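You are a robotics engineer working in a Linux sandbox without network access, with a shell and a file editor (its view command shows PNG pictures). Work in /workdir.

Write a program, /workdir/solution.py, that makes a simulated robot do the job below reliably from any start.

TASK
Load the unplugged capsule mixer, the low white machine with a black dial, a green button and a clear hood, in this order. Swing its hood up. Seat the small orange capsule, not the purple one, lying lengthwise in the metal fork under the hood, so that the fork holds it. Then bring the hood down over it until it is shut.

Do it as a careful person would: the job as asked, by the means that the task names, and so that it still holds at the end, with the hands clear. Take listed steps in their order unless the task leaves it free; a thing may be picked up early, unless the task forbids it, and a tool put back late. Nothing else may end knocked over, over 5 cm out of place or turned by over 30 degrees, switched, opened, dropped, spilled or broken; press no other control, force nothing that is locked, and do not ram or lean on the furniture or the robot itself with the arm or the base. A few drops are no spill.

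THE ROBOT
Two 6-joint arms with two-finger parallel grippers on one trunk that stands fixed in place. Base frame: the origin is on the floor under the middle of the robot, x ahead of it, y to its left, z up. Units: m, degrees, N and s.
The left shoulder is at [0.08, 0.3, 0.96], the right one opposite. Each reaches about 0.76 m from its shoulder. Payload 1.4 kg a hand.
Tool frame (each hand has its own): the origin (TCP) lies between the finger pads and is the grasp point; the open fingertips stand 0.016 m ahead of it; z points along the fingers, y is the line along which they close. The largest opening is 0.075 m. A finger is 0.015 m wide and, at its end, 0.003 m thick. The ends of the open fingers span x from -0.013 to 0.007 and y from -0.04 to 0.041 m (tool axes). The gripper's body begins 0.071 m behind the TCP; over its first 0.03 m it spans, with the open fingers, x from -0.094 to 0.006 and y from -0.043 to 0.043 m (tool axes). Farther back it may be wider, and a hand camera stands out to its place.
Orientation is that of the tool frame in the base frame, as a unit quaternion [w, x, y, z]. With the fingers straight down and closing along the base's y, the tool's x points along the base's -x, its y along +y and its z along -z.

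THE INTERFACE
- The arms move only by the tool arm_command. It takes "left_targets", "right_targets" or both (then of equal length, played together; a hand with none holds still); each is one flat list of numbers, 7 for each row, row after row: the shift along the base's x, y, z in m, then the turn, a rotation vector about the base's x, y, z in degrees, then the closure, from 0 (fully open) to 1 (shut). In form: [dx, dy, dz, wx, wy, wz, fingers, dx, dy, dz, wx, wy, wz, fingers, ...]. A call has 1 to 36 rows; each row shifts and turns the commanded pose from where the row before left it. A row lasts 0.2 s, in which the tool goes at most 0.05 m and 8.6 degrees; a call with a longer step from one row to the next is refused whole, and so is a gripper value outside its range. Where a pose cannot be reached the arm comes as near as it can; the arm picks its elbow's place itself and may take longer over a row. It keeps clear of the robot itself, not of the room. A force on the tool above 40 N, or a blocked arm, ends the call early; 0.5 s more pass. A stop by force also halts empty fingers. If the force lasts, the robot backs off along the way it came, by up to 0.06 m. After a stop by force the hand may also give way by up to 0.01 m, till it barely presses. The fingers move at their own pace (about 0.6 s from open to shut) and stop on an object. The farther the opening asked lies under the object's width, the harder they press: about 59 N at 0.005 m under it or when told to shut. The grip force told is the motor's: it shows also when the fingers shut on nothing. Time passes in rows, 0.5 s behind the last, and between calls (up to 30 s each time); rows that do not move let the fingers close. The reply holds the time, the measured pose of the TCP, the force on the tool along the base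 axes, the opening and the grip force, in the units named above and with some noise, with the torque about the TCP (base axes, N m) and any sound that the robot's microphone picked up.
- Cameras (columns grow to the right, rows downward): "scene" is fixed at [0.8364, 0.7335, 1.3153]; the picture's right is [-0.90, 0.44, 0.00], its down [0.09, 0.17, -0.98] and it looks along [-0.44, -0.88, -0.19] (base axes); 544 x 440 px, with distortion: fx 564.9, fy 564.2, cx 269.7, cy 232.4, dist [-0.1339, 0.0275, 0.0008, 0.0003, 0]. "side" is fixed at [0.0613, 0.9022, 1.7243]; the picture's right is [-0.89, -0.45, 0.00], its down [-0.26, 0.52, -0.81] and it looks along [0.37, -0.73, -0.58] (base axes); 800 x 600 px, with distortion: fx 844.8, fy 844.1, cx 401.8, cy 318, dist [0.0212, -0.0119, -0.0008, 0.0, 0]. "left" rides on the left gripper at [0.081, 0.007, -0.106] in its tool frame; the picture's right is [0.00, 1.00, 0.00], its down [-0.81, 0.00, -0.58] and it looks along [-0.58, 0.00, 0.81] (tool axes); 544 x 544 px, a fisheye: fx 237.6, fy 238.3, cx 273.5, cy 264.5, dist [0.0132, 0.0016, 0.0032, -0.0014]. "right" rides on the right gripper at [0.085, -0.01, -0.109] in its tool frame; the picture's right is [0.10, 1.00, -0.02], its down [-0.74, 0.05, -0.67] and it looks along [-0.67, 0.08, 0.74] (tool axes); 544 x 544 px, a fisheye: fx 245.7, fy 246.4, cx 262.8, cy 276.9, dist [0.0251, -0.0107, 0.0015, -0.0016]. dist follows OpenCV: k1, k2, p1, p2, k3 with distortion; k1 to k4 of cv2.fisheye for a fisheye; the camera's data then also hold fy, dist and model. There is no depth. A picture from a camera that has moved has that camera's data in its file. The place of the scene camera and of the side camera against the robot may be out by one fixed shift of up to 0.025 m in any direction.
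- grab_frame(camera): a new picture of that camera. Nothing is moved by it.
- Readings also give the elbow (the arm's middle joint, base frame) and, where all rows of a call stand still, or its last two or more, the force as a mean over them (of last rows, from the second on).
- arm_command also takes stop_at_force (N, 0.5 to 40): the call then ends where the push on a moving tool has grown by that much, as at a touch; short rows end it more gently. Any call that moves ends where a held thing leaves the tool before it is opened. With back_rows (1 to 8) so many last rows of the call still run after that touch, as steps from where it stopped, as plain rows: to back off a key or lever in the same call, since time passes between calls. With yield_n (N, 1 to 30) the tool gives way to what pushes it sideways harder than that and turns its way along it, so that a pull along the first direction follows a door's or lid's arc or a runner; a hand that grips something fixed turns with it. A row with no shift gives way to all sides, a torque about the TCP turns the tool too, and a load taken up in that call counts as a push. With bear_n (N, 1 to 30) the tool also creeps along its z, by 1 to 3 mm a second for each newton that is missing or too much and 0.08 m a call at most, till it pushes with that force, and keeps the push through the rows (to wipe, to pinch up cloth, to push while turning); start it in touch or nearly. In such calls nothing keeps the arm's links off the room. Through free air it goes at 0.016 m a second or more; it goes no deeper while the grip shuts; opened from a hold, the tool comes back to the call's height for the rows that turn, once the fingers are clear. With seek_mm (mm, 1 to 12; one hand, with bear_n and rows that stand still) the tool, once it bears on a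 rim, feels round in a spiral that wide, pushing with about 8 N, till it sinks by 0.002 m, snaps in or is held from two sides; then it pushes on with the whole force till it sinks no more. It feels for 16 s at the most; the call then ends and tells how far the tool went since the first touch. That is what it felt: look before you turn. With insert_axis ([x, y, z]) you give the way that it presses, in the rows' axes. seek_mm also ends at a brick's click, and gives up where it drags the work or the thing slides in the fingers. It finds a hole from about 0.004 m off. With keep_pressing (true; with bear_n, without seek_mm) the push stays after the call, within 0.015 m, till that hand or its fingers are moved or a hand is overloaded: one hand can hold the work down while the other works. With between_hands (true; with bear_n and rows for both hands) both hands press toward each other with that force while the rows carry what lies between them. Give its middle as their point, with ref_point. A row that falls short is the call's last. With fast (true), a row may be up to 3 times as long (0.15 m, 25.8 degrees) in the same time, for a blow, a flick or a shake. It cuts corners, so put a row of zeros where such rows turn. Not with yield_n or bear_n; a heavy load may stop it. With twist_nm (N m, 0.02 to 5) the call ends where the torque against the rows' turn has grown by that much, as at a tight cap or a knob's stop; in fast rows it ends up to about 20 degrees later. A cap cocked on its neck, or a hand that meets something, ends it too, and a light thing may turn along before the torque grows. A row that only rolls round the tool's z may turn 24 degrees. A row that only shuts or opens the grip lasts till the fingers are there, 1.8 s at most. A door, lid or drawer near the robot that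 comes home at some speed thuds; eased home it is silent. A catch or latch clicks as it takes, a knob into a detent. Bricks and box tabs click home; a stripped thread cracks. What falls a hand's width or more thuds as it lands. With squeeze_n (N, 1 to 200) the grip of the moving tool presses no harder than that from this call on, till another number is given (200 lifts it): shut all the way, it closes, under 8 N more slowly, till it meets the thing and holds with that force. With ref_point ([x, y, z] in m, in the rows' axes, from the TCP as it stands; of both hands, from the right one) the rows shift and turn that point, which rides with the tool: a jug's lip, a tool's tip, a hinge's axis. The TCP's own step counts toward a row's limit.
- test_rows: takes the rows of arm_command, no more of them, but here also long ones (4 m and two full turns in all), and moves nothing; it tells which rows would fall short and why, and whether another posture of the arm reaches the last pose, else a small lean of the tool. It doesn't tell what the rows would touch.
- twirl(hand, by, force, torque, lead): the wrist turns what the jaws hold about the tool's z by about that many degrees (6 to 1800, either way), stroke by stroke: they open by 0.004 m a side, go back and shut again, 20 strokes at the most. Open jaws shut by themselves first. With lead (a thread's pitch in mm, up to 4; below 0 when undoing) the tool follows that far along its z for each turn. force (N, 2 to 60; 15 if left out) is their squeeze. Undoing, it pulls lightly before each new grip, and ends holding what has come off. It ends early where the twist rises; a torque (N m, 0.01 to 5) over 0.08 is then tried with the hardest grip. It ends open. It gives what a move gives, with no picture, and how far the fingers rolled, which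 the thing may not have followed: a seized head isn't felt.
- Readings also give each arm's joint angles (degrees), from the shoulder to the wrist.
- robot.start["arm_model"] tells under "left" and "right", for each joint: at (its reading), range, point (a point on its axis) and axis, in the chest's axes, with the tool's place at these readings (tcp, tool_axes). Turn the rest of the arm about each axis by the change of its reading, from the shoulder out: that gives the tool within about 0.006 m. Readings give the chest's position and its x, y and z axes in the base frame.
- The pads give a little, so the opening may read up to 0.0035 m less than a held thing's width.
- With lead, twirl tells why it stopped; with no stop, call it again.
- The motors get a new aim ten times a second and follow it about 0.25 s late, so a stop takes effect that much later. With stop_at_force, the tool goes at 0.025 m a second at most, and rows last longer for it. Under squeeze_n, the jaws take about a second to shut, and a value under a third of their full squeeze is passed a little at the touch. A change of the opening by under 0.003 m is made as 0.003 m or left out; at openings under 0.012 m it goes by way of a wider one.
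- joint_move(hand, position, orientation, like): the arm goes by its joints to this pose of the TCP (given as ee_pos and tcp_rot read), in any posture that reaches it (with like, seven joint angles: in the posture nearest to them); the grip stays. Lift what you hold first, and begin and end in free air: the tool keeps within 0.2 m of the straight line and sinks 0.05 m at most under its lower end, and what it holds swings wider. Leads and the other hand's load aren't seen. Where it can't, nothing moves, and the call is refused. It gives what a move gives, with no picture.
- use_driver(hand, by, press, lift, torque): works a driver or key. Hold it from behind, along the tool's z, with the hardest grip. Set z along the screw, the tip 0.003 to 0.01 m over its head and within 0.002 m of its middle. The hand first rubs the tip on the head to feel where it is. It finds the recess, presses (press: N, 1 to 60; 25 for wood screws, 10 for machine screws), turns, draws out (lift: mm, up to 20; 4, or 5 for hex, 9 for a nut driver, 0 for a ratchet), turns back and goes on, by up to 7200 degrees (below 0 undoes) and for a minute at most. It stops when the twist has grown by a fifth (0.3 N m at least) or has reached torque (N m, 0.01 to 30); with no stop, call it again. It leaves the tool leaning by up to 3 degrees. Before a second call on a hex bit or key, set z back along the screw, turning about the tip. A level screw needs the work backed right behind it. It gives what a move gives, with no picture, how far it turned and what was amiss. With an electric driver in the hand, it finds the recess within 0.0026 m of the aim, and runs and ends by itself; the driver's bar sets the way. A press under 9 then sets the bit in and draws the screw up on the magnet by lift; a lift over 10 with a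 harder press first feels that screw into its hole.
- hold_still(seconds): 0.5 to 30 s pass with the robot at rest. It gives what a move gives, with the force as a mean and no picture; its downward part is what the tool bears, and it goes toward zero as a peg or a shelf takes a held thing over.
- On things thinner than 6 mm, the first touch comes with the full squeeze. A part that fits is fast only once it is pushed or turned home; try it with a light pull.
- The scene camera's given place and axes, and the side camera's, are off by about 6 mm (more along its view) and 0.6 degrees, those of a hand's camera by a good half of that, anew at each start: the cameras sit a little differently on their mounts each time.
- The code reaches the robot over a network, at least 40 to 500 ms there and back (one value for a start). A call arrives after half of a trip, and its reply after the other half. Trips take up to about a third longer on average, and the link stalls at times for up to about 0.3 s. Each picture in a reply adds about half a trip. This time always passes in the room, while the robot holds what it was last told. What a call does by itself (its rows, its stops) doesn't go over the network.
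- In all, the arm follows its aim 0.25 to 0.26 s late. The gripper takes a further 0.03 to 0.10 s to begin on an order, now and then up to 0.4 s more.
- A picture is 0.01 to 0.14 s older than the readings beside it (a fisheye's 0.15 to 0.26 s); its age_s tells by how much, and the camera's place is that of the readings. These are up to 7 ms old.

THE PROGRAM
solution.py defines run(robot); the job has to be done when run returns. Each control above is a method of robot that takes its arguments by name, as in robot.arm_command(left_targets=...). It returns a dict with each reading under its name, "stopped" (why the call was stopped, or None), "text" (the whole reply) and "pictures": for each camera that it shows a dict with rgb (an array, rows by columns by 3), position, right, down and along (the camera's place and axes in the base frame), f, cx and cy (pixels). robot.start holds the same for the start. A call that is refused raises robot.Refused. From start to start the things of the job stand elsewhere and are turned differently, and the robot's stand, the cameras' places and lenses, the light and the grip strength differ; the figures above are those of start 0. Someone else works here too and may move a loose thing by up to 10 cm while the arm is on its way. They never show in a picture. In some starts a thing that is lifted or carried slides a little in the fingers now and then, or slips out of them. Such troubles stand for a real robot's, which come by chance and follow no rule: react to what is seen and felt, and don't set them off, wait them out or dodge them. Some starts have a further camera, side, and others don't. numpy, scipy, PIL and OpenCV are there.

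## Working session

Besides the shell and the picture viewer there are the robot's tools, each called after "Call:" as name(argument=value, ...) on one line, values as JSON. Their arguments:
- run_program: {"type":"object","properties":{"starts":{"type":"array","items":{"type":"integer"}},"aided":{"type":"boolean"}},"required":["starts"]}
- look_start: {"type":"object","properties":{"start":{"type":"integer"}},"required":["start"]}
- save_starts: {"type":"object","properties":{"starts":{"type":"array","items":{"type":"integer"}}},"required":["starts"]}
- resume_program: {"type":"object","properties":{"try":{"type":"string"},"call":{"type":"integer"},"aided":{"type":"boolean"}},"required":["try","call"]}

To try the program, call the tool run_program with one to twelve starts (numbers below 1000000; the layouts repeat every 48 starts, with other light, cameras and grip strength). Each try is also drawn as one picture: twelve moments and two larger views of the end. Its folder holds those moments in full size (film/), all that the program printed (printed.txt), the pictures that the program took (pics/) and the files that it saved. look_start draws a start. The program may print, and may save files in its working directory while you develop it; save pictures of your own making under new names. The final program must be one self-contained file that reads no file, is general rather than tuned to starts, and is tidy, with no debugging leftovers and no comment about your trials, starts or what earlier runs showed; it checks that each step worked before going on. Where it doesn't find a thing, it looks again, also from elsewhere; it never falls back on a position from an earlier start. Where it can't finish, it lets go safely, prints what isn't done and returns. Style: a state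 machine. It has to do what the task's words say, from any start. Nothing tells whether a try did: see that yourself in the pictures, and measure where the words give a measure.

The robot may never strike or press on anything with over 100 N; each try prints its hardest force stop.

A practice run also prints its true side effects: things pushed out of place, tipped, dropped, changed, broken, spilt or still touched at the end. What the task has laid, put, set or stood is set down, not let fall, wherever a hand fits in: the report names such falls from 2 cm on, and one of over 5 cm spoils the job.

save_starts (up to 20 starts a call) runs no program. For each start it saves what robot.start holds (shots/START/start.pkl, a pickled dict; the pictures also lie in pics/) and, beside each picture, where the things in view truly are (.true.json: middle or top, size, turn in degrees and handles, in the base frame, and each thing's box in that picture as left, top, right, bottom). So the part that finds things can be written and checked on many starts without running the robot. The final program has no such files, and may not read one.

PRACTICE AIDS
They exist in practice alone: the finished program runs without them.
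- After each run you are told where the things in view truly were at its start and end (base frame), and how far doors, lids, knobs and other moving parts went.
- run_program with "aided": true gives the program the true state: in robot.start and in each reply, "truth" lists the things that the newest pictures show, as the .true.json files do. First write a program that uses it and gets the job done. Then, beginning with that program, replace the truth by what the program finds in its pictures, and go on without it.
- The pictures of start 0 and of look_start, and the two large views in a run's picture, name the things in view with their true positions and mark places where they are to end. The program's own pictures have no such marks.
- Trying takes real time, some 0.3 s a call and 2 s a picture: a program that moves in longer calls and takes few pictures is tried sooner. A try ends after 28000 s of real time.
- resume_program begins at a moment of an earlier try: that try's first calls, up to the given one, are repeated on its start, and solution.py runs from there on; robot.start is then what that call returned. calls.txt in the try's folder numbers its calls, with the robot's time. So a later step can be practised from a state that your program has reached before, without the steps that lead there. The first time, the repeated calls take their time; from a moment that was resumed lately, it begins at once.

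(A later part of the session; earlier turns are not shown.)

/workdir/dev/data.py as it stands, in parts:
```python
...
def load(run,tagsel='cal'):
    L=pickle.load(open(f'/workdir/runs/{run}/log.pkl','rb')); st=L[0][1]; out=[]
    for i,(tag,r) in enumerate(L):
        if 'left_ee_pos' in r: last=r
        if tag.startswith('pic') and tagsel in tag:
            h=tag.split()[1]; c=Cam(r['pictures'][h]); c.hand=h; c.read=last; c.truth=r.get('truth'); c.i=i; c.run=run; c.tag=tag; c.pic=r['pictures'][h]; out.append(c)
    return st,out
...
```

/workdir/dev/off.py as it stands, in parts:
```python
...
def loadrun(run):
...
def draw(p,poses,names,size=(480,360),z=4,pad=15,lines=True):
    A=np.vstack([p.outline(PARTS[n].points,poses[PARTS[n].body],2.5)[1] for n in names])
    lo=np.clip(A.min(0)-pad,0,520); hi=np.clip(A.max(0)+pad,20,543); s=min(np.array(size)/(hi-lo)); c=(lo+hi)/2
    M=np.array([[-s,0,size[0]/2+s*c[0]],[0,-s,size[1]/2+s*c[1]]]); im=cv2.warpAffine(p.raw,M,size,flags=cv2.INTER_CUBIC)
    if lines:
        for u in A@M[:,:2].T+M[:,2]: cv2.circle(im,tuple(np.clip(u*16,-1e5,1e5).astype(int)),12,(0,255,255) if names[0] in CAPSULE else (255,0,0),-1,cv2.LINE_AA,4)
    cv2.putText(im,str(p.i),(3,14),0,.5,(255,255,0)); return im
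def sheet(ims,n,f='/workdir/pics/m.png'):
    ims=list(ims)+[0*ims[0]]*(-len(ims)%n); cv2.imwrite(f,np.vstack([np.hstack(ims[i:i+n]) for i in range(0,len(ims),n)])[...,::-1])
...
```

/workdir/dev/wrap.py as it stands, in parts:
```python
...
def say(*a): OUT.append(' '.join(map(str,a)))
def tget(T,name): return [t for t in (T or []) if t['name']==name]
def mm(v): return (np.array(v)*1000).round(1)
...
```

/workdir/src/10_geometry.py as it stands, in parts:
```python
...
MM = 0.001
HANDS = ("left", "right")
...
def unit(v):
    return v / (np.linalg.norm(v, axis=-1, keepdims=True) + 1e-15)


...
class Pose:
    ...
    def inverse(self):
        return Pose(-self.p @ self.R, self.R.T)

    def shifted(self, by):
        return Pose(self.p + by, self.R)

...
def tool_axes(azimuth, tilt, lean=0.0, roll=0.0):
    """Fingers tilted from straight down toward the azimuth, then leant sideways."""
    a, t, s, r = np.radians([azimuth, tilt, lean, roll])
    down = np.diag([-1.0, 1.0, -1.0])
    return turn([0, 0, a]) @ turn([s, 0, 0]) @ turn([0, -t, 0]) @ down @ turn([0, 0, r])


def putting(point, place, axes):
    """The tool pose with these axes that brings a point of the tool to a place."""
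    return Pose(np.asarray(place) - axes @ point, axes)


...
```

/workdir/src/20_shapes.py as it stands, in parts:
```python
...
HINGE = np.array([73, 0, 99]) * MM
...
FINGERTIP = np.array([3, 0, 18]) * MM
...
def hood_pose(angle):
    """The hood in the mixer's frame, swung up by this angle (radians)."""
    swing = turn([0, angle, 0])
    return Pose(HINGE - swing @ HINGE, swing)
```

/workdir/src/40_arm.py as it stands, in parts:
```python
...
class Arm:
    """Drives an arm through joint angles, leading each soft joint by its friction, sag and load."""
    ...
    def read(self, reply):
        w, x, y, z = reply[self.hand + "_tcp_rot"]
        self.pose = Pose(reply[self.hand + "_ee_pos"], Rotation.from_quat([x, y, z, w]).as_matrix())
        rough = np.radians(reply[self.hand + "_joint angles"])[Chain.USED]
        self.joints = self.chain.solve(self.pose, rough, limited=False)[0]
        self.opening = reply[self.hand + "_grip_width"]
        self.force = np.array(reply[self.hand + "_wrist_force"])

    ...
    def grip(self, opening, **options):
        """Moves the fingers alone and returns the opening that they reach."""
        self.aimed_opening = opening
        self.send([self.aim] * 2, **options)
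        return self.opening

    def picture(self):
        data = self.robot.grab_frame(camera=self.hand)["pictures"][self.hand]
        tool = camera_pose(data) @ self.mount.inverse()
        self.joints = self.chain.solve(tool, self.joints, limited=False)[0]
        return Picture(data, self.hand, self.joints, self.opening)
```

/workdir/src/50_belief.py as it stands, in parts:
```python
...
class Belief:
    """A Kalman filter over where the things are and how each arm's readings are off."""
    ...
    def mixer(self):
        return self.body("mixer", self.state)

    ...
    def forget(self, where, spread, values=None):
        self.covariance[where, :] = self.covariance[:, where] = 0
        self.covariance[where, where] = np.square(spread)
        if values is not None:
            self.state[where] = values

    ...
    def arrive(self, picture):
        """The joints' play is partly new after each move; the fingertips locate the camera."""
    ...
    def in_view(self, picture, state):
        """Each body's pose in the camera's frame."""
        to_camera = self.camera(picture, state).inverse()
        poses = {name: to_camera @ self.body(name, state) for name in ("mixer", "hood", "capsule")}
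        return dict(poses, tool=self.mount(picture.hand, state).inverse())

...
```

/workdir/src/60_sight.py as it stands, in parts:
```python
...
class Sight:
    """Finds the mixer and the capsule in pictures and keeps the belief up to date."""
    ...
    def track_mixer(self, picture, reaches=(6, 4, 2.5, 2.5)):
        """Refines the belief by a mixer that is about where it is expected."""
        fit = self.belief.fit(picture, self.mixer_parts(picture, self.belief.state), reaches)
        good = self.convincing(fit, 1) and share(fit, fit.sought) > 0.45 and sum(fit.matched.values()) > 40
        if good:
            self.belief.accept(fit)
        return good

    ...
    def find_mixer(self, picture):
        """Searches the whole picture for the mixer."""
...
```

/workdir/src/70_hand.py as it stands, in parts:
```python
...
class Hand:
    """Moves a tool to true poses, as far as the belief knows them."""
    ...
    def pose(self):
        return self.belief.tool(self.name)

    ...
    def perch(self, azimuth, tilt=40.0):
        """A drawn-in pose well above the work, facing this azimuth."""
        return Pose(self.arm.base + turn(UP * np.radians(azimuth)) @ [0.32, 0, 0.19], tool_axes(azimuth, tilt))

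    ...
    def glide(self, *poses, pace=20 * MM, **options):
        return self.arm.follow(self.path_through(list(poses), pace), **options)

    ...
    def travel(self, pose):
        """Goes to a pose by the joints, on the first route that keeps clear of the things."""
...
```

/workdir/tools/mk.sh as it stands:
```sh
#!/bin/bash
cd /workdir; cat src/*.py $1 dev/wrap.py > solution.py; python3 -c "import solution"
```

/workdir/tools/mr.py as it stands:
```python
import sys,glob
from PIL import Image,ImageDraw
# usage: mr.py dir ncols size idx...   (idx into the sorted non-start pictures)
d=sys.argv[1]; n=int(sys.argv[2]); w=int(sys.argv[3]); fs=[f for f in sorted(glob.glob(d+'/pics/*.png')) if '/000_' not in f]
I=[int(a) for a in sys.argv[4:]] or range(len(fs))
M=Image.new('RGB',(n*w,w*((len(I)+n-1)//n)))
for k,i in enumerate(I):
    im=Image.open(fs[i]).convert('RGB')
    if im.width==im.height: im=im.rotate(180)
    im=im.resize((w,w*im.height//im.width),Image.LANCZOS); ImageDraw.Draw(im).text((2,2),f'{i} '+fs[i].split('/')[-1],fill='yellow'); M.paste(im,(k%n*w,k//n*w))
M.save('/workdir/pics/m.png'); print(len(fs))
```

```bash
cd /workdir && cat > dev/t4.py <<'EOF'
import pickle,sys
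for run in sys.argv[1:]:
    L=pickle.load(open(f'/workdir/runs/{run}/log.pkl','rb'))
    for i,e in enumerate(L[9:27],9):
        T={t['name']:t for t in e[1].get('truth',[])}; m=T.get('capsule mixer',{}); h=T.get('mixer hood',{})
        print(i,e[0][:3],m.get('centre'),m.get('yaw'),m.get('tilt'),m.get('foot_top_z'),h.get('now'),h.get('handles'),e[1].get('left_wrist_force'),e[1].get('left_torque'),[l for l in e[1]['text'].split('\n') if 'sound' in l or 'click' in l])
EOF
python3 dev/t4.py 008_start5 008_start0; python3 tools/mr.py runs/008_start5 4 470 4 5 6 7 9 10 11 12 13 14 16 17
```

```text
9 pic [0.633, 0.144, 0.9] -85.0 0 [0.85, 0.95] -0.0 [[0.561, 0.138, 0.99]] None None []
10 go [0.633, 0.144, 0.9] -85.0 0 [0.85, 0.95] 0.0 [[0.561, 0.138, 0.99]] [-2.9, 0.1, -0.2] [-0.01, -0.05, 0.02] []
11 pic [0.633, 0.144, 0.9] -85.0 0 [0.85, 0.95] 0.0 [[0.561, 0.138, 0.99]] None None []
12 go [0.632, 0.145, 0.9] -86.0 0 [0.85, 0.95] 0.1 [[0.56, 0.139, 0.99]] [-2.7, 0.5, -9.7] [-0.06, -0.25, 0.23] []
13 go [0.632, 0.145, 0.9] -86.0 0 [0.85, 0.95] 0.1 [[0.56, 0.139, 0.99]] [-3.0, -0.8, -10.0] [-0.05, -0.18, 0.26] []
14 go [0.632, 0.145, 0.9] -86.0 0 [0.85, 0.95] 0.1 [[0.56, 0.139, 0.99]] [-5.3, 0.9, -13.3] [-0.18, -0.06, 0.18] []
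15 go [0.632, 0.145, 0.9] -86.0 0 [0.85, 0.95] 0.1 [[0.56, 0.139, 0.991]] [-7.4, 2.5, -16.7] [-0.39, -0.15, 0.01] []
16 pic [0.632, 0.145, 0.9] -86.0 0 [0.85, 0.95] 0.1 [[0.56, 0.139, 0.991]] None None []
17 go [0.633, 0.145, 0.901] -86.0 1 [0.85, 0.953] 0.2 [[0.562, 0.139, 0.993]] [-6.7, 2.0, -18.9] [-0.19, 0.21, 0.0] []
18 go [0.626, 0.141, 0.9] -88.0 0 [0.85, 0.95] 35.9 [[0.606, 0.14, 1.068]] [7.1, -1.4, -10.6] [0.25, 0.26, -0.03] []
19 go [0.626, 0.141, 0.9] -88.0 0 [0.85, 0.95] 53.4 [[0.646, 0.142, 1.091]] [-6.0, -1.1, -6.5] [-0.12, 0.05, 0.29] []
20 pic [0.626, 0.141, 0.9] -88.0 0 [0.85, 0.95] 53.4 [[0.646, 0.142, 1.091]] None None []
21 go [0.626, 0.141, 0.9] -88.0 0 [0.85, 0.95] 63.1 [[0.67, 0.143, 1.098]] [-7.0, -0.6, -3.7] [-0.11, 0.2, 0.37] []
22 go [0.626, 0.141, 0.9] -88.0 0 [0.85, 0.95] 74.2 [[0.7, 0.144, 1.101]] [-7.1, -0.9, -1.6] [-0.13, 0.05, 0.44] []
23 go [0.626, 0.141, 0.9] -88.0 0 [0.85, 0.95] 85.1 [[0.728, 0.145, 1.098]] [-7.0, -1.3, -1.3] [-0.08, 0.05, 0.42] []
24 go [0.626, 0.141, 0.9] -88.0 0 [0.85, 0.95] 85.0 [[0.728, 0.145, 1.098]] [1.2, -1.5, -1.1] [-0.33, -0.14, 0.1] []
25 go [0.626, 0.141, 0.9] -88.0 0 [0.85, 0.95] 85.0 [[0.728, 0.145, 1.098]] [1.0, -0.9, -0.6] [-0.07, -0.09, 0.03] []
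26 pic [0.626, 0.141, 0.9] -88.0 0 [0.85, 0.95] 85.0 [[0.728, 0.145, 1.098]] None None []
9 pic [0.64, 0.138, 0.913] -87.0 0 [0.863, 0.963] -0.0 [[0.568, 0.134, 1.003]] None None []
10 go [0.64, 0.138, 0.913] -87.0 0 [0.863, 0.963] 0.0 [[0.568, 0.134, 1.003]] [-3.0, 1.0, -0.7] [-0.03, -0.13, 0.03] []
11 pic [0.64, 0.138, 0.913] -87.0 0 [0.863, 0.963] 0.0 [[0.568, 0.134, 1.003]] None None []
12 go [0.639, 0.139, 0.913] -87.0 0 [0.863, 0.963] 0.1 [[0.568, 0.134, 1.003]] [-7.1, 2.1, -10.9] [-0.36, -0.25, 0.14] []
13 go [0.639, 0.139, 0.913] -87.0 0 [0.863, 0.963] 0.1 [[0.568, 0.134, 1.003]] [-11.9, 3.9, -12.6] [-0.42, -0.29, 0.03] []
14 go [0.639, 0.139, 0.913] -87.0 0 [0.863, 0.963] 0.1 [[0.568, 0.134, 1.004]] [-8.4, 2.9, -12.9] [-0.35, -0.21, 0.09] []
15 go [0.639, 0.139, 0.913] -87.0 0 [0.863, 0.963] 0.1 [[0.568, 0.134, 1.004]] [-8.0, 1.2, -16.2] [-0.31, -0.12, 0.12] []
16 pic [0.639, 0.139, 0.913] -87.0 0 [0.863, 0.963] 0.1 [[0.568, 0.134, 1.004]] None None []
17 go [0.641, 0.14, 0.917] -87.0 2 [0.863, 0.971] 0.1 [[0.573, 0.136, 1.01]] [-5.5, 0.3, -18.1] [-0.19, 0.16, -0.02] []
18 go [0.615, 0.138, 0.913] -91.0 0 [0.863, 0.963] 45.3 [[0.615, 0.138, 1.095]] [3.8, -1.4, -10.8] [0.22, 0.23, -0.04] []
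19 go [0.615, 0.138, 0.913] -91.0 0 [0.863, 0.963] 62.2 [[0.657, 0.137, 1.11]] [-6.2, -0.6, -6.5] [-0.12, 0.0, 0.26] []
20 pic [0.615, 0.138, 0.913] -91.0 0 [0.863, 0.963] 62.2 [[0.657, 0.137, 1.11]] None None []
21 go [0.615, 0.138, 0.913] -91.0 0 [0.863, 0.963] 74.4 [[0.689, 0.136, 1.114]] [-7.3, -0.8, -4.4] [-0.11, -0.05, 0.26] []
22 go [0.615, 0.138, 0.913] -91.0 0 [0.863, 0.963] 85.1 [[0.717, 0.136, 1.111]] [-7.4, -0.3, -2.1] [0.04, 0.09, 0.29] []
23 go [0.615, 0.138, 0.913] -91.0 0 [0.863, 0.963] 95.4 [[0.743, 0.135, 1.104]] [1.3, -3.7, -0.3] [0.11, 0.14, 0.15] []
24 go [0.615, 0.138, 0.913] -91.0 0 [0.863, 0.963] 95.1 [[0.742, 0.135, 1.104]] [-3.6, -0.4, -3.9] [-0.03, -0.13, -0.08] []
25 go [0.615, 0.138, 0.913] -91.0 0 [0.863, 0.963] 95.1 [[0.742, 0.135, 1.104]] [-2.3, -0.5, -2.9] [-0.01, 0.05, 0.04] []
26 pic [0.615, 0.138, 0.913] -91.0 0 [0.863, 0.963] 95.1 [[0.742, 0.135, 1.104]] None None []
18
```

View /workdir/pics/m.png

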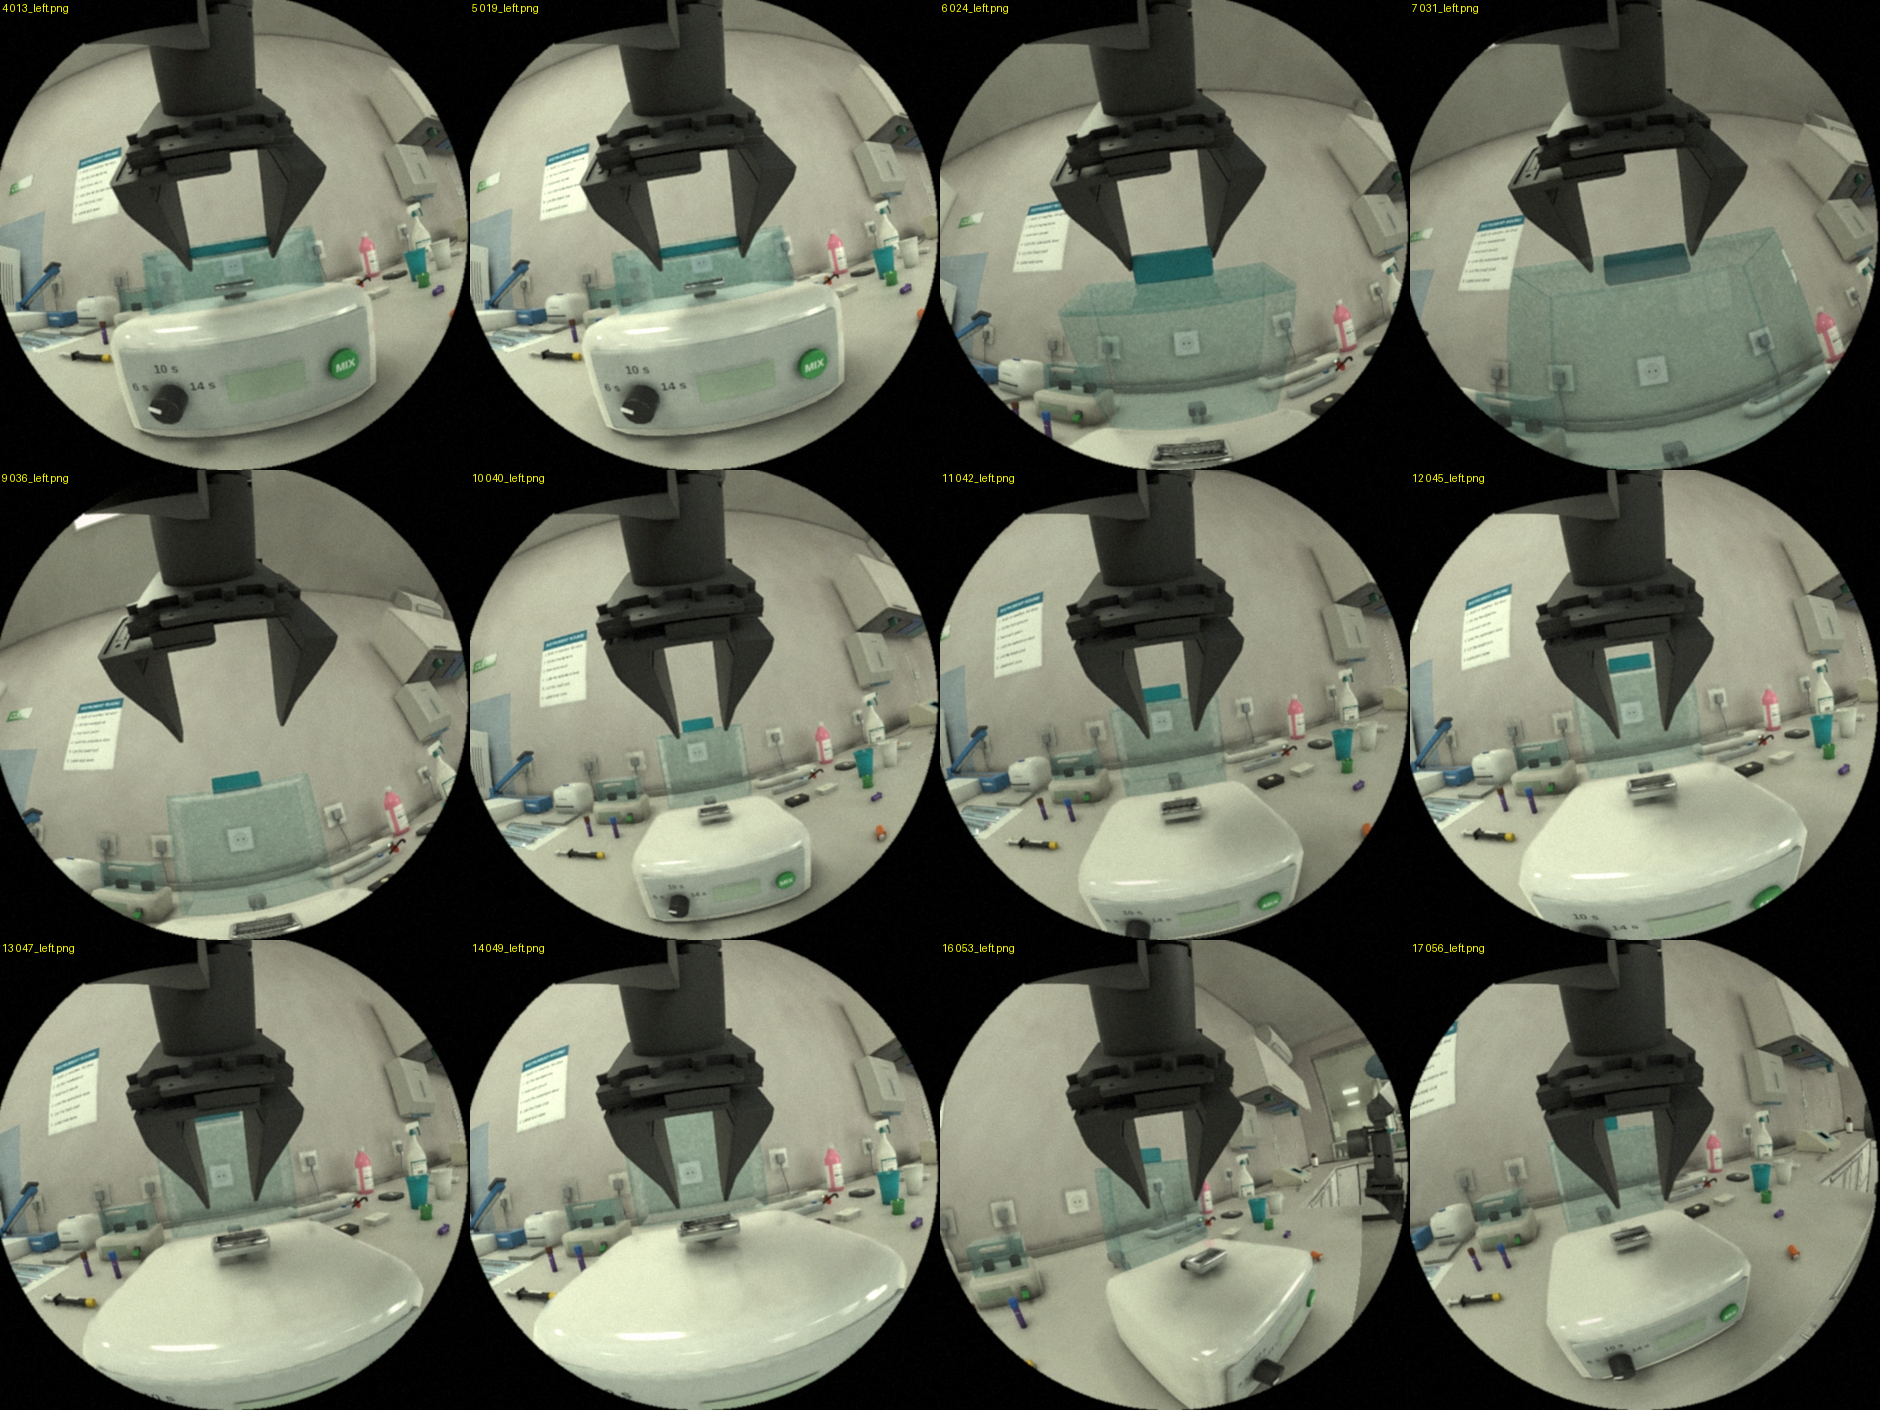

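```bash
cd /workdir && cat > dev/e6.py <<'EOF'
def run(robot):
    arms={h:Arm(robot,h) for h in HANDS}; B=Belief(arms); S=Sight(B); H={h:Hand(arms[h],B) for h in HANDS}; B.forget(B.HOOD_ANGLE,.002)
    def mx(): say('   mixer',[(t['centre'],t['yaw'],t['tilt']) for t in tget(robot.truth,'capsule mixer')])
    def look(h,cap=False):
        p=h.arm.picture(); B.arrive(p); S.knows_mixer and S.track_mixer(p) or S.find_mixer(p); mx()
    L,R=H['left'],H['right']
    for h,az in((L,-15),):
        h.glide(h.pose.shifted([-.02,0,.08])); h.travel(h.perch(az)); p=h.arm.picture(); B.arrive(p); S.find_mixer(p)
    PINCH=np.array([-2,0,8])*MM; TAB=np.array([-76,0,140])*MM
    def at(x,y,z,tilt,roll=0): return B.mixer@putting(FINGERTIP,np.array([x,y,z])*MM,tool_axes(0,tilt,0,roll))
    def on(a,back=0): return B.mixer@putting(PINCH+[0,0,back],hood_pose(np.radians(a))(TAB),tool_axes(0,62+a*.28))
    def felt():
        v=B.mixer.inverse()(L.pose(PINCH))-HINGE; w=TAB-HINGE
        a=np.degrees(np.arctan2(v[2],-v[0])-np.arctan2(w[2],-w[0]))
        say('      felt %.1f radial'%a,mm(np.hypot(v[0],v[2])-np.hypot(w[0],w[2]))); return a
    L.travel(at(-150,0,180,60)); look(L)
    L.arm.grip(.012)
    L.travel(at(-120,0,119,85,90)); look(L)
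    L.glide(at(-98,0,119,85,90),pace=.006); look(L)
    L.glide(at(-67,0,119,85,90),pace=.006); look(L)
    for o in(.03,.036,.042,.05,.06):
        L.arm.grip(o); say('    tip',mm(B.mixer.inverse()(L.pose(FINGERTIP))),L.arm.force); mx()
    B.forget(B.HOOD_ANGLE,.05,np.radians(tget(robot.truth,'mixer hood')[0]['now'])); look(L)
    L.arm.grip(.012)
    L.glide(at(-130,0,125,85,90),pace=.01); look(L)
    if B.hood_angle<3: return
    L.travel(at(-150,0,180,60)); L.arm.grip(.075); look(L)
    L.travel(on(B.hood_angle,.03)); look(L)
    L.glide(on(B.hood_angle),pace=.006)
    L.arm.grip(0,squeeze_n=20)
    for goal in(80,-4):
      push=2; a=felt(); sg=np.sign(goal-a)
      for k in range(14):
        if (goal-a)*sg<2: break
        b=a+np.clip(goal-a,-12,12)
        v=hood_pose(np.radians((a+b)/2))(TAB)-HINGE; t=sg*B.mixer.R@unit(np.cross([0,1,0],v))
        L.glide(on(b),pace=.007,push=push*t); n=felt(); push=np.clip(push+.5*(b-n)*sg,0,20); a=n
      L.glide(on(a),push=np.zeros(3)); mx()
    L.arm.grip(.075); L.glide(on(0,.04),pace=.01); B.forget(B.HOOD_ANGLE,.05,0); look(L)
EOF
tools/mk.sh dev/e6.py
```

```text
(no output)
```

Call:
run_program(starts=[0,1], aided=true)

```text
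start 0: the program ran to its end; ended at 103 s after 52 calls; force stops 0; side effects: none; picture: runs/009_start0/film.png
truly, at the start (base frame, m): mixer hood middle [0.641, 0.138, 0.996], turned to -0.0 degrees (shut 0.0, open 100.0); cement capsule middle [0.576, -0.273, 0.87], turned 85.0 degrees; mixer fork inside top [0.641, 0.138, 0.97], turned -87.0 degrees; mixer time dial middle [0.526, 0.184, 0.909], turned to 0.0 degrees (shut 0.0, open 140.0); mixer start button middle [0.54, 0.072, 0.909], slid to -0.0 (shut 0.0, open 0.003); capsule mixer middle [0.64, 0.138, 0.913], turned -87.0 degrees; cement capsule middle [0.698, -0.326, 0.87], turned -87.0 degrees; mixer fork middle [0.644, 0.139, 0.971], slid to 0.0 (shut -0.005, open 0.005); root canal top drawer middle [0.67, 0.32, 0.729], slid to 0.0 (shut 0.0, open 0.36); composite syringe middle [0.704, 0.425, 0.871], turned -87.0 degrees; brace top drawer middle [0.703, -0.244, 0.729], slid to -0.0 (shut 0.0, open 0.36); dappen dish middle [0.775, -0.274, 0.877], turned -87.0 degrees; root canal third drawer middle [0.67, 0.32, 0.591], slid to 0.0 (shut 0.0, open 0.36); control vial middle [0.817, 0.379, 0.893], turned -87.0 degrees; brace third drawer middle [0.703, -0.244, 0.591], slid to 0.0 (shut 0.0, open 0.36); capsule mixer cord middle [0.814, 0.171, 0.886]
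truly, at the end (base frame, m): mixer hood middle [0.642, 0.139, 0.996], turned to -0.0 degrees (shut 0.0, open 100.0); cement capsule middle [0.576, -0.273, 0.87], turned 85.0 degrees; mixer fork inside top [0.641, 0.138, 0.97], turned -87.0 degrees; mixer fork middle [0.644, 0.139, 0.971], slid to 0.0 (shut -0.005, open 0.005); mixer time dial middle [0.526, 0.184, 0.909], turned to 0.0 degrees (shut 0.0, open 140.0); mixer start button middle [0.541, 0.072, 0.909], slid to -0.0 (shut 0.0, open 0.003); capsule mixer middle [0.64, 0.138, 0.913], turned -87.0 degrees; cement capsule middle [0.698, -0.326, 0.87], turned -87.0 degrees; capsule mixer cord middle [0.814, 0.171, 0.886]; brace top drawer middle [0.703, -0.244, 0.729], slid to -0.0 (shut 0.0, open 0.36); composite syringe middle [0.704, 0.425, 0.871], turned -87.0 degrees; root canal top drawer middle [0.67, 0.32, 0.729], slid to 0.0 (shut 0.0, open 0.36); dappen dish middle [0.775, -0.274, 0.877], turned -87.0 degrees; control vial middle [0.817, 0.379, 0.893], turned -87.0 degrees; composite test block middle [0.854, -0.089, 0.871], turned -82.0 degrees; brace third drawer middle [0.703, -0.244, 0.591], slid to 0.0 (shut 0.0, open 0.36)
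truly, parts that move: mixer hood turns from 0 (shut) to 100 (open) degrees: -0 at the start, -0 to 78.1 on the way, -0 at the end; mixer time dial turns from 0 (shut) to 140 (open) degrees: 0 at the start, 0 to 0 on the way, 0 at the end; mixer start button slides from 0 (shut) to 3 (open) mm: -0 at the start, -0 to -0 on the way, -0 at the end; mixer fork slides from -5 (shut) to 5 (open) mm: 0 at the start, 0 to 0 on the way, 0 at the end; root canal top drawer slides from 0 (shut) to 360 (open) mm: 0 at the start, 0 to 0 on the way, 0 at the end; brace top drawer slides from 0 (shut) to 360 (open) mm: -0 at the start, -0 to -0 on the way, -0 at the end; root canal third drawer slides from 0 (shut) to 360 (open) mm: 0 at the start, 0 to 0 on the way, 0 at the end; brace third drawer slides from 0 (shut) to 360 (open) mm: 0 at the start, 0 to 0 on the way, 0 at the end

start 1: the program ran to its end; ended at 75 s after 51 calls; force stops 0; side effects: none; picture: runs/009_start1/film.png
truly, at the start (base frame, m): mixer hood middle [0.64, 0.167, 0.992], turned to -0.0 degrees (shut 0.0, open 100.0); cement capsule middle [0.597, -0.108, 0.866], turned -6.0 degrees; mixer fork inside top [0.639, 0.167, 0.966], turned -83.0 degrees; mixer time dial middle [0.521, 0.205, 0.905], turned to 0.0 degrees (shut 0.0, open 140.0); cement capsule middle [0.523, -0.17, 0.866], turned -83.0 degrees; mixer start button middle [0.543, 0.095, 0.905], slid to -0.0 (shut 0.0, open 0.003); capsule mixer middle [0.638, 0.167, 0.909], turned -83.0 degrees; mixer fork middle [0.642, 0.167, 0.967], slid to 0.0 (shut -0.005, open 0.005); root canal top drawer middle [0.658, 0.351, 0.725], slid to 0.0 (shut 0.0, open 0.36); composite syringe middle [0.685, 0.457, 0.867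], turned -83.0 degrees; brace top drawer middle [0.725, -0.21, 0.725], slid to -0.0 (shut 0.0, open 0.36); root canal third drawer middle [0.658, 0.351, 0.587], slid to 0.0 (shut 0.0, open 0.36); dappen dish middle [0.798, -0.237, 0.873], turned -83.0 degrees; capsule mixer cord middle [0.801, 0.221, 0.883]; control vial middle [0.8, 0.418, 0.887], turned -83.0 degrees; spore vial middle [0.801, 0.499, 0.887], turned -83.0 degrees
truly, at the end (base frame, m): mixer hood middle [0.64, 0.167, 0.992], turned to -0.0 degrees (shut 0.0, open 100.0); cement capsule middle [0.597, -0.108, 0.866], turned -6.0 degrees; mixer fork inside top [0.639, 0.167, 0.966], turned -83.0 degrees; mixer fork middle [0.642, 0.167, 0.967], slid to 0.0 (shut -0.005, open 0.005); mixer time dial middle [0.521, 0.205, 0.905], turned to 0.0 degrees (shut 0.0, open 140.0); mixer start button middle [0.543, 0.095, 0.905], slid to -0.0 (shut 0.0, open 0.003); capsule mixer middle [0.638, 0.167, 0.909], turned -83.0 degrees; cement capsule middle [0.523, -0.17, 0.866], turned -83.0 degrees; capsule mixer cord middle [0.801, 0.221, 0.883]; composite syringe middle [0.685, 0.457, 0.867], turned -83.0 degrees; brace top drawer middle [0.725, -0.21, 0.725], slid to -0.0 (shut 0.0, open 0.36); root canal top drawer middle [0.658, 0.351, 0.725], slid to 0.0 (shut 0.0, open 0.36); control vial middle [0.8, 0.418, 0.887], turned -83.0 degrees; dappen dish middle [0.798, -0.237, 0.873], turned -83.0 degrees; composite test block middle [0.866, -0.048, 0.867], turned -78.0 degrees
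truly, parts that move: mixer hood turns from 0 (shut) to 100 (open) degrees: -0 at the start, -0 to 79.6 on the way, -0 at the end; mixer time dial turns from 0 (shut) to 140 (open) degrees: 0 at the start, 0 to 0 on the way, 0 at the end; mixer start button slides from 0 (shut) to 3 (open) mm: -0 at the start, -0 to -0 on the way, -0 at the end; mixer fork slides from -5 (shut) to 5 (open) mm: 0 at the start, 0 to 0 on the way, 0 at the end; root canal top drawer slides from 0 (shut) to 360 (open) mm: 0 at the start, 0 to 0 on the way, 0 at the end; brace top drawer slides from 0 (shut) to 360 (open) mm: -0 at the start, -0 to -0 on the way, -0 at the end; root canal third drawer slides from 0 (shut) to 360 (open) mm: 0 at the start, 0 to 0 on the way, 0 at the end; spore incubator power switch turns from -25 (shut) to 25 (open) degrees: -25 at the start, -25 to -25 on the way, -25 at the end
```

```bash
cd /workdir && sed 's/ cap .*//' runs/009_start0/out.txt | cut -c1-170;  sed 's/ cap .*//' runs/009_start1/out.txt | grep -v -e radial -e felt -e track| cut -c1-170
```

```text
  1 2s l 5 tip [372.4 302.7 944.7] err [-1.8 -0.2 -1.3] F [ 1.1  1.1 -1.6]  hood -0.0
  2 5s l 8 tip [ 376.4  215.  1096.7] err [-1.6  0.3  3.3] F [ 3.9 -1.4  3.6]  hood -0.0
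    3 find_mixer True [647.9 138.3 864.4] 3.7 hood 0.0
  4 9s l 7 tip [-148.6   -1.6  180.9] err [ 1.5 -1.5  0.9] F [0.3 0.7 0.6]  hood -0.0
    5 track_mixer True [646.4 137.1 863.4] 3.0 hood -0.0
   mixer [([0.64, 0.138, 0.913], -87.0, 0)]
  6 l grip 12.0 -> 11.8 0.0 hood -0.0
  7 17s l 21 tip [-120.6   -1.5  120.2] err [-0.5 -1.6  1.2] F [-0.1  0.2  1.7]  hood -0.0
    8 track_mixer True [646.7 137.6 860.7] 3.1 hood 0.1
   mixer [([0.64, 0.138, 0.913], -87.0, 0)]
  9 20s l 4 tip [-99.6   2.  116.7] err [-1.7  1.9 -2.3] F [-3.5  1.7  0.9]  hood -0.0
    10 track_mixer True [647.4 140.1 859.8] 3.6 hood 0.1
   mixer [([0.64, 0.138, 0.913], -87.0, 0)]
  11 24s l 6 tip [-67.8   2.3 117.2] err [-1.   2.2 -1.8] F [-3.6  1.6  1.2]  hood -0.0
    12 track_mixer True [647.5 140.8 859.1] 3.6 hood 0.1
   mixer [([0.64, 0.138, 0.913], -87.0, 0)]
  13 l grip 30.0 -> 30.0 0.1 hood -0.0
    tip [-67.7   2.3 111.8] [-3.7  0.9  1. ]
   mixer [([0.64, 0.138, 0.913], -87.0, 0)]
  14 l grip 36.0 -> 35.8 0.0 hood 6.5
    tip [-67.1   2.4 115.1] [-2.6  2.2 -0.3]
   mixer [([0.64, 0.138, 0.913], -87.0, 0)]
  15 l grip 42.0 -> 41.7 0.1 hood 6.4
    tip [-66.6   1.2 118.1] [-2.1  0.7 -0.2]
   mixer [([0.64, 0.138, 0.913], -87.0, 0)]
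  16 l grip 50.0 -> 49.8 0.0 hood 6.7
    tip [-66.3   1.1 121.8] [-2.2  0.4  1. ]
   mixer [([0.64, 0.138, 0.913], -87.0, 0)]
  17 l grip 60.0 -> 59.4 0.0 hood 10.0
    tip [-66.2   0.6 126.5] [-3.   0.9  1.7]
   mixer [([0.64, 0.138, 0.913], -87.0, 0)]
    18 track_mixer True [647.5 140.7 859.1] 3.6 hood 9.8
   mixer [([0.64, 0.138, 0.913], -87.0, 0)]
  19 l grip 12.0 -> 12.6 0.1 hood 10.0
  20 38s l 7 tip [-128.8   -1.   126. ] err [ 1.3 -0.9  1. ] F [ 2.9 -1.4 -1.9]  hood 10.0
    21 track_mixer True [647.4 140.8 859.4] 3.7 hood 9.9
   mixer [([0.64, 0.138, 0.913], -87.0, 0)]
  22 44s l 18 tip [-150.1    0.7  177.8] err [-0.2  0.7 -2.2] F [-1.  -1.  -1.2]  hood 10.0
  23 l grip 75.0 -> 74.8 0.1 hood 10.0
    24 track_mixer True [647.3 141.4 859.8] 3.7 hood 10.0
   mixer [([0.64, 0.138, 0.913], -87.0, 0)]
  25 49s l 3 tip [-86.7   2.  166.9] err [ 0.   2.  -2.3] F [-4.4  2.7 -0.7]  hood 10.0
    26 track_mixer True [647.5 142.  859.5] 3.7 hood 10.0
   mixer [([0.64, 0.138, 0.913], -87.0, 0)]
  27 52s l 5 tip [-60.2   0.3 155.4] err [-0.5  0.2 -1.1] F [-4.8  1.3 -1.6]  hood 10.0
  28 l grip 0 -> 59.9 16.8 hood 10.0
      felt 10.6 radial -1.0
  29 57s l 5 tip [-42.2  -0.4 183.2] err [-0.9 -0.4 -2.6] F [-5.3  1.8 -3.9] push [1.1 0.1 1.7] hood 20.7
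      felt 21.7 radial -0.9
  30 59s l 5 tip [-20.7  -0.2 206.3] err [-0.4 -0.3 -1.5] F [-7.1  2.8 -4. ] push [1.7 0.1 1.8] hood 32.2
      felt 33.2 radial -0.9
  31 61s l 5 tip [  6.4  -0.3 225.8] err [ 1.  -0.3 -0.4] F [-2.4 -0.2 -1.6] push [2.2 0.1 1.6] hood 44.6
      felt 45.5 radial -0.8
  32 63s l 5 tip [ 36.6  -0.9 238.8] err [ 0.4 -0.9 -0.9] F [-6.4  2.2 -2.3] push [2.4 0.2 1. ] hood 56.4
      felt 57.5 radial -0.9
  33 66s l 5 tip [ 68.7  -1.2 245.6] err [ 0.4 -1.2 -0.9] F [-7.9  1.7 -3.3] push [2.5 0.2 0.5] hood 68.5
      felt 69.6 radial -0.9
  34 68s l 5 tip [ 96.4  -2.5 247.2] err [-0.4 -2.5  0.3] F [-5.6  1.  -0.4] push [ 2.5  0.2 -0. ] hood 78.1
      felt 79.8 radial 0.3
  35 69s l 1 tip [ 95.9  -2.2 248. ] err [-0.3 -2.3  1.1] F [-1.5 -0.9 -1.1] push [0. 0. 0.] hood 78.1
   mixer [([0.64, 0.138, 0.913], -87.0, 0)]
      felt 79.6 radial 1.0
  36 72s l 5 tip [ 65.9  -5.6 246.8] err [ 3.2 -5.4  1. ] F [ 7.4 -2.4  1.1] push [-2.  -0.1 -0. ] hood 67.9
      felt 68.6 radial 0.6
  37 74s l 5 tip [ 35.8  -5.  239.5] err [ 2.2 -4.9  0.5] F [ 7.4 -1.8  2.1] push [-2.5 -0.2 -0.5] hood 56.8
      felt 57.3 radial -0.1
  38 76s l 5 tip [  5.7  -4.7 225.3] err [ 0.3 -4.7 -1. ] F [ 6.8 -0.9  2.1] push [-2.6 -0.2 -1.1] hood 44.6
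      felt 45.1 radial -0.8
  39 79s l 5 tip [-21.1  -4.2 205.8] err [ 0.6 -4.1 -1. ] F [ 6.3 -1.7  2.2] push [-2.3 -0.1 -1.6] hood 32.6
      felt 33.0 radial -1.0
  40 81s l 5 tip [-44.9  -4.1 179.7] err [-0.6 -4.2 -2.6] F [ 4.  -1.6  2.1] push [-1.8 -0.1 -2. ] hood 19.6
      felt 20.1 radial -0.8
  41 83s l 5 tip [-60.3  -3.7 153.8] err [ 1.9 -3.5  2.1] F [ 4.6 -1.2  2.6] push [-1.1 -0.1 -2. ] hood 8.5
      felt 9.0 radial -0.6
  42 85s l 5 tip [-66.9  -4.6 135.4] err [ 4.9 -4.3 12.4] F [-3.1  2.9  6. ] push [-0.9 -0.1 -2.6] hood 2.2
      felt 1.8 radial -1.1
  43 87s l 3 tip [-66.5  -3.2 133.8] err [ 5.9 -2.8 13.6] F [-1.7  1.1  8.5] push [-1.3 -0.1 -5. ] hood 2.1
      felt 1.3 radial -2.0
  44 89s l 3 tip [-67.5  -4.3 131.8] err [ 5.  -4.  11.5] F [-0.1  1.1 10.2] push [-1.9 -0.1 -7.6] hood 2.0
      felt 0.5 radial -1.6
  45 91s l 2 tip [-69.1  -4.8 129.3] err [ 3.4 -4.6  9. ] F [ 1.   0.5 11.8] push [-2.4 -0.2 -9.7] hood 1.9
      felt -0.5 radial -0.8
  46 92s l 2 tip [-69.2  -4.8 128.4] err [ 3.3 -4.6  8.1] F [ 1.4  0.9 12.6] push [ -2.7  -0.2 -11.5] hood 1.8
      felt -0.9 radial -1.0
  47 94s l 2 tip [-70.1  -5.7 127. ] err [ 2.5 -5.5  6.7] F [ 0.5  1.2 13.6] push [ -3.   -0.2 -13. ] hood 1.5
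      felt -1.5 radial -0.4
  48 96s l 2 tip [-70.7  -5.2 124.2] err [ 1.8 -5.1  3.9] F [ 2.4 -0.2 14.1] push [ -3.2  -0.2 -14.2] hood 0.9
      felt -2.5 radial -0.5
  49 98s l 1 tip [-66.6  -0.7 134.6] err [ 4.7 -0.4 10.4] F [-0.2  0.7 -3.2] push [0. 0. 0.] hood 0.7
   mixer [([0.64, 0.138, 0.913], -87.0, 0)]
   !! ['heard: click']
  50 l grip 75.0 -> 75.0 0.1 hood -0.0
  51 102s l 5 tip [-101.1   -3.2  154.7] err [ 3.9 -3.   5. ] F [ 3.6 -2.1  0.7]  hood -0.0
    52 track_mixer True [647.3 141.7 859.7] 3.7 hood 0.2
   mixer [([0.64, 0.138, 0.913], -87.0, 0)]
  1 2s l 5 tip [373.2 302.9 944.6] err [-1.   0.2 -2.2] F [ 0.8 -0.4 -0.6]  hood -0.0
  2 4s l 8 tip [ 377.   215.3 1098.7] err [-1.   0.6  5.4] F [1.6 0.9 1.5]  hood -0.0
    3 find_mixer True [641.7 166.1 861.8] 6.9 hood -0.0
  4 7s l 7 tip [-151.5   -1.7  177.7] err [-1.3 -1.8 -2.3] F [0.1 0.9 1.8]  hood -0.0
   mixer [([0.638, 0.167, 0.909], -83.0, 0)]
  6 l grip 12.0 -> 12.2 0.2 hood -0.0
  7 13s l 18 tip [-120.3   -0.4  119.6] err [-0.2 -0.4  0.6] F [0.5 1.2 2. ]  hood -0.0
   mixer [([0.638, 0.167, 0.909], -83.0, 0)]
  9 15s l 4 tip [-98.7   2.1 118.3] err [-0.9  2.  -0.7] F [-3.9  1.9  1.2]  hood -0.0
   mixer [([0.638, 0.167, 0.909], -83.0, 0)]
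  11 18s l 6 tip [-68.3   2.7 118.7] err [-1.6  2.5 -0.3] F [-4.   1.7  2.6]  hood -0.0
   mixer [([0.638, 0.167, 0.909], -83.0, 0)]
  13 l grip 30.0 -> 30.2 0.0 hood -0.0
    tip [-68.6   2.8 112. ] [-2.2  1.6  0.8]
   mixer [([0.638, 0.167, 0.909], -83.0, 0)]
  14 l grip 36.0 -> 36.1 0.0 hood 6.0
    tip [-68.2   3.2 115.1] [-2.1  0.5  2.1]
   mixer [([0.638, 0.167, 0.909], -83.0, 0)]
  15 l grip 42.0 -> 42.1 0.0 hood 6.0
    tip [-67.5   2.4 118.8] [-2.2  0.5  1.3]
   mixer [([0.638, 0.167, 0.909], -83.0, 0)]
  16 l grip 50.0 -> 50.0 0.0 hood 6.6
    tip [-67.    2.1 122.3] [-4.1  1.4  2.5]
   mixer [([0.638, 0.167, 0.909], -83.0, 0)]
  17 l grip 60.0 -> 59.8 0.0 hood 10.1
    tip [-66.8   1.9 127.5] [-1.4  1.4  1.1]
   mixer [([0.638, 0.167, 0.909], -83.0, 0)]
   mixer [([0.638, 0.167, 0.909], -83.0, 0)]
  19 l grip 12.0 -> 12.0 0.1 hood 10.1
  20 28s l 7 tip [-128.2   -1.2  124.6] err [ 1.9 -1.  -0.4] F [ 2.9 -1.6 -1.7]  hood 10.1
   mixer [([0.638, 0.167, 0.909], -83.0, 0)]
  22 32s l 18 tip [-150.     1.   178.5] err [-0.2  1.  -1.5] F [-1.2  0.1 -3.2]  hood 10.1
  23 l grip 75.0 -> 74.6 0.0 hood 10.1
   mixer [([0.638, 0.167, 0.909], -83.0, 0)]
  25 36s l 3 tip [-88.5   0.7 166.7] err [-1.8  0.5 -2.7] F [-4.4  0.9  0.3]  hood 10.1
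   mixer [([0.638, 0.167, 0.909], -83.0, 0)]
  27 38s l 6 tip [-60.6   1.2 154.3] err [-1.1  1.1 -2.4] F [-5.   1.1 -0.8]  hood 10.1
  28 l grip 0 -> 59.9 21.0 hood 10.1
  29 42s l 5 tip [-44.6   0.4 179.3] err [-2.1  0.1 -4.9] F [-6.   1.8 -3.3] push [1.  0.1 1.7] hood 20.0
  30 43s l 5 tip [-22.7   0.5 203.9] err [ 1.   0.6 -0.9] F [-3.1  1.7 -1.4] push [1.9 0.2 2.2] hood 32.0
  31 45s l 5 tip [  4.5   0.5 223.6] err [ 1.6  0.7 -1. ] F [-4.3  0.6 -3.4] push [2.3 0.3 1.7] hood 44.3
  32 47s l 5 tip [ 34.8   0.2 237.1] err [ 1.2  0.3 -1.7] F [-7.3  1.7 -3.6] push [2.5 0.3 1.1] hood 56.4
  33 49s l 5 tip [ 67.6  -0.3 244.5] err [ 1.4 -0.1 -1.8] F [-6.9  1.4 -2.3] push [2.5 0.3 0.5] hood 68.9
  34 50s l 5 tip [ 96.8  -0.3 245.1] err [-0.2 -0.3 -1.8] F [-7.5  0.2 -1.3] push [2.3 0.3 0. ] hood 79.6
  35 52s l 1 tip [ 95.7  -3.3 245.7] err [-0.9 -3.4 -1.2] F [-3.5  1.8 -3.1] push [0. 0. 0.] hood 79.6
   mixer [([0.638, 0.167, 0.909], -83.0, 0)]
  36 53s l 5 tip [ 64.4  -3.4 244.8] err [ 1.6 -3.2 -1. ] F [ 8.6 -1.   0.9] push [-2.  -0.2 -0. ] hood 68.3
  37 55s l 5 tip [ 34.5  -3.3 237.4] err [ 2.5 -3.  -1. ] F [ 8.7 -1.4  1.7] push [-2.1 -0.3 -0.5] hood 57.0
  38 57s l 5 tip [  5.7  -3.  224.3] err [ 2.  -2.8 -1. ] F [ 4.1  0.6 -0.8] push [-2.3 -0.3 -1. ] hood 45.4
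  39 59s l 5 tip [-22.1  -3.  205. ] err [ 0.2 -3.  -1.5] F [ 6.3 -1.8  1.4] push [-2.2 -0.3 -1.6] hood 32.9
  40 60s l 5 tip [-45.3  -3.  179.5] err [-0.1 -3.1 -1.7] F [ 1.8 -0.2  0.8] push [-1.6 -0.2 -1.8] hood 20.2
  41 62s l 5 tip [-61.1  -3.1 153.1] err [ 1.4 -2.9  1.8] F [ 4.5 -3.2  2. ] push [-1.1 -0.1 -1.9] hood 8.8
  42 64s l 5 tip [-67.5  -3.7 135.4] err [ 4.7 -3.1 13.4] F [-1.2  1.1  5.3] push [-0.8 -0.1 -2.4] hood 2.3
  43 66s l 3 tip [-67.8  -2.7 133.7] err [ 4.7 -2.2 13.4] F [-0.3  0.1 10.7] push [-1.3 -0.1 -5. ] hood 2.0
  44 67s l 2 tip [-68.2  -3.3 132.6] err [ 4.4 -2.8 12.3] F [ 0.1 -0.1 12.6] push [-1.8 -0.2 -7.5] hood 1.9
  45 68s l 2 tip [-69.1  -2.7 130.1] err [ 3.4 -2.3  9.8] F [ 0.6  0.4 12.8] push [-2.4 -0.3 -9.7] hood 1.7
  46 69s l 2 tip [-69.8  -2.8 128.8] err [ 2.7 -2.5  8.5] F [-0.5  0.1 13.8] push [ -2.7  -0.3 -11.6] hood 1.4
   !! ['heard: click']
  47 70s l 2 tip [-71.2  -2.8 125.5] err [ 1.4 -2.7  5.3] F [ 0.5 -0.7 14.1] push [ -3.   -0.4 -13.2] hood 0.5
  48 72s l 1 tip [-67.9  -0.2 132.3] err [3.  0.2 6.8] F [ 0.5 -1.  -2. ] push [0. 0. 0.] hood 0.4
   mixer [([0.638, 0.167, 0.909], -83.0, 0)]
  49 l grip 75.0 -> 74.9 0.1 hood -0.0
  50 75s l 5 tip [-102.8   -4.   155.3] err [ 2.5 -3.7  5.6] F [ 3.4 -1.2  2.2]  hood -0.0
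   mixer [([0.638, 0.167, 0.909], -83.0, 0)]
```

```bash
cd /workdir && cat > dev/t5.py <<'EOF'
exec(open('/workdir/dev/off.py').read())
st,arms,P=loadrun('008_start5')
B=Belief(arms); ims=[]
for p in P[-7:]:
    if p.i==33: continue
    ims.append(draw(p,B.in_view(p,p.extra[0]),('fork',),(620,480),pad=12))
st,arms,P=loadrun('008_start0')
B=Belief(arms); S=Sight(B); B.state,B.covariance=P[-7].extra; B.forget(B.HOOD_ANGLE,.02,np.radians(93.6))
for p in P[-7:]:
    B.arrive(p); print(p.i,S.knows_mixer and S.track_mixer(p) or S.find_mixer(p),B.mixer.p)
    if p.i!=33: ims.append(draw(p,B.in_view(p,B.state),('fork',),(620,480),pad=12,lines=False))
sheet(ims,3)
EOF
python3 dev/t5.py
```

```text
33 True [0.6238 0.1372 0.8643]
35 True [0.6229 0.1398 0.8635]
37 True [0.6239 0.1392 0.8658]
39 True [0.6248 0.138  0.8679]
41 True [0.6249 0.1378 0.8687]
45 True [0.6243 0.1375 0.8686]
47 True [0.6246 0.1376 0.8657]
```

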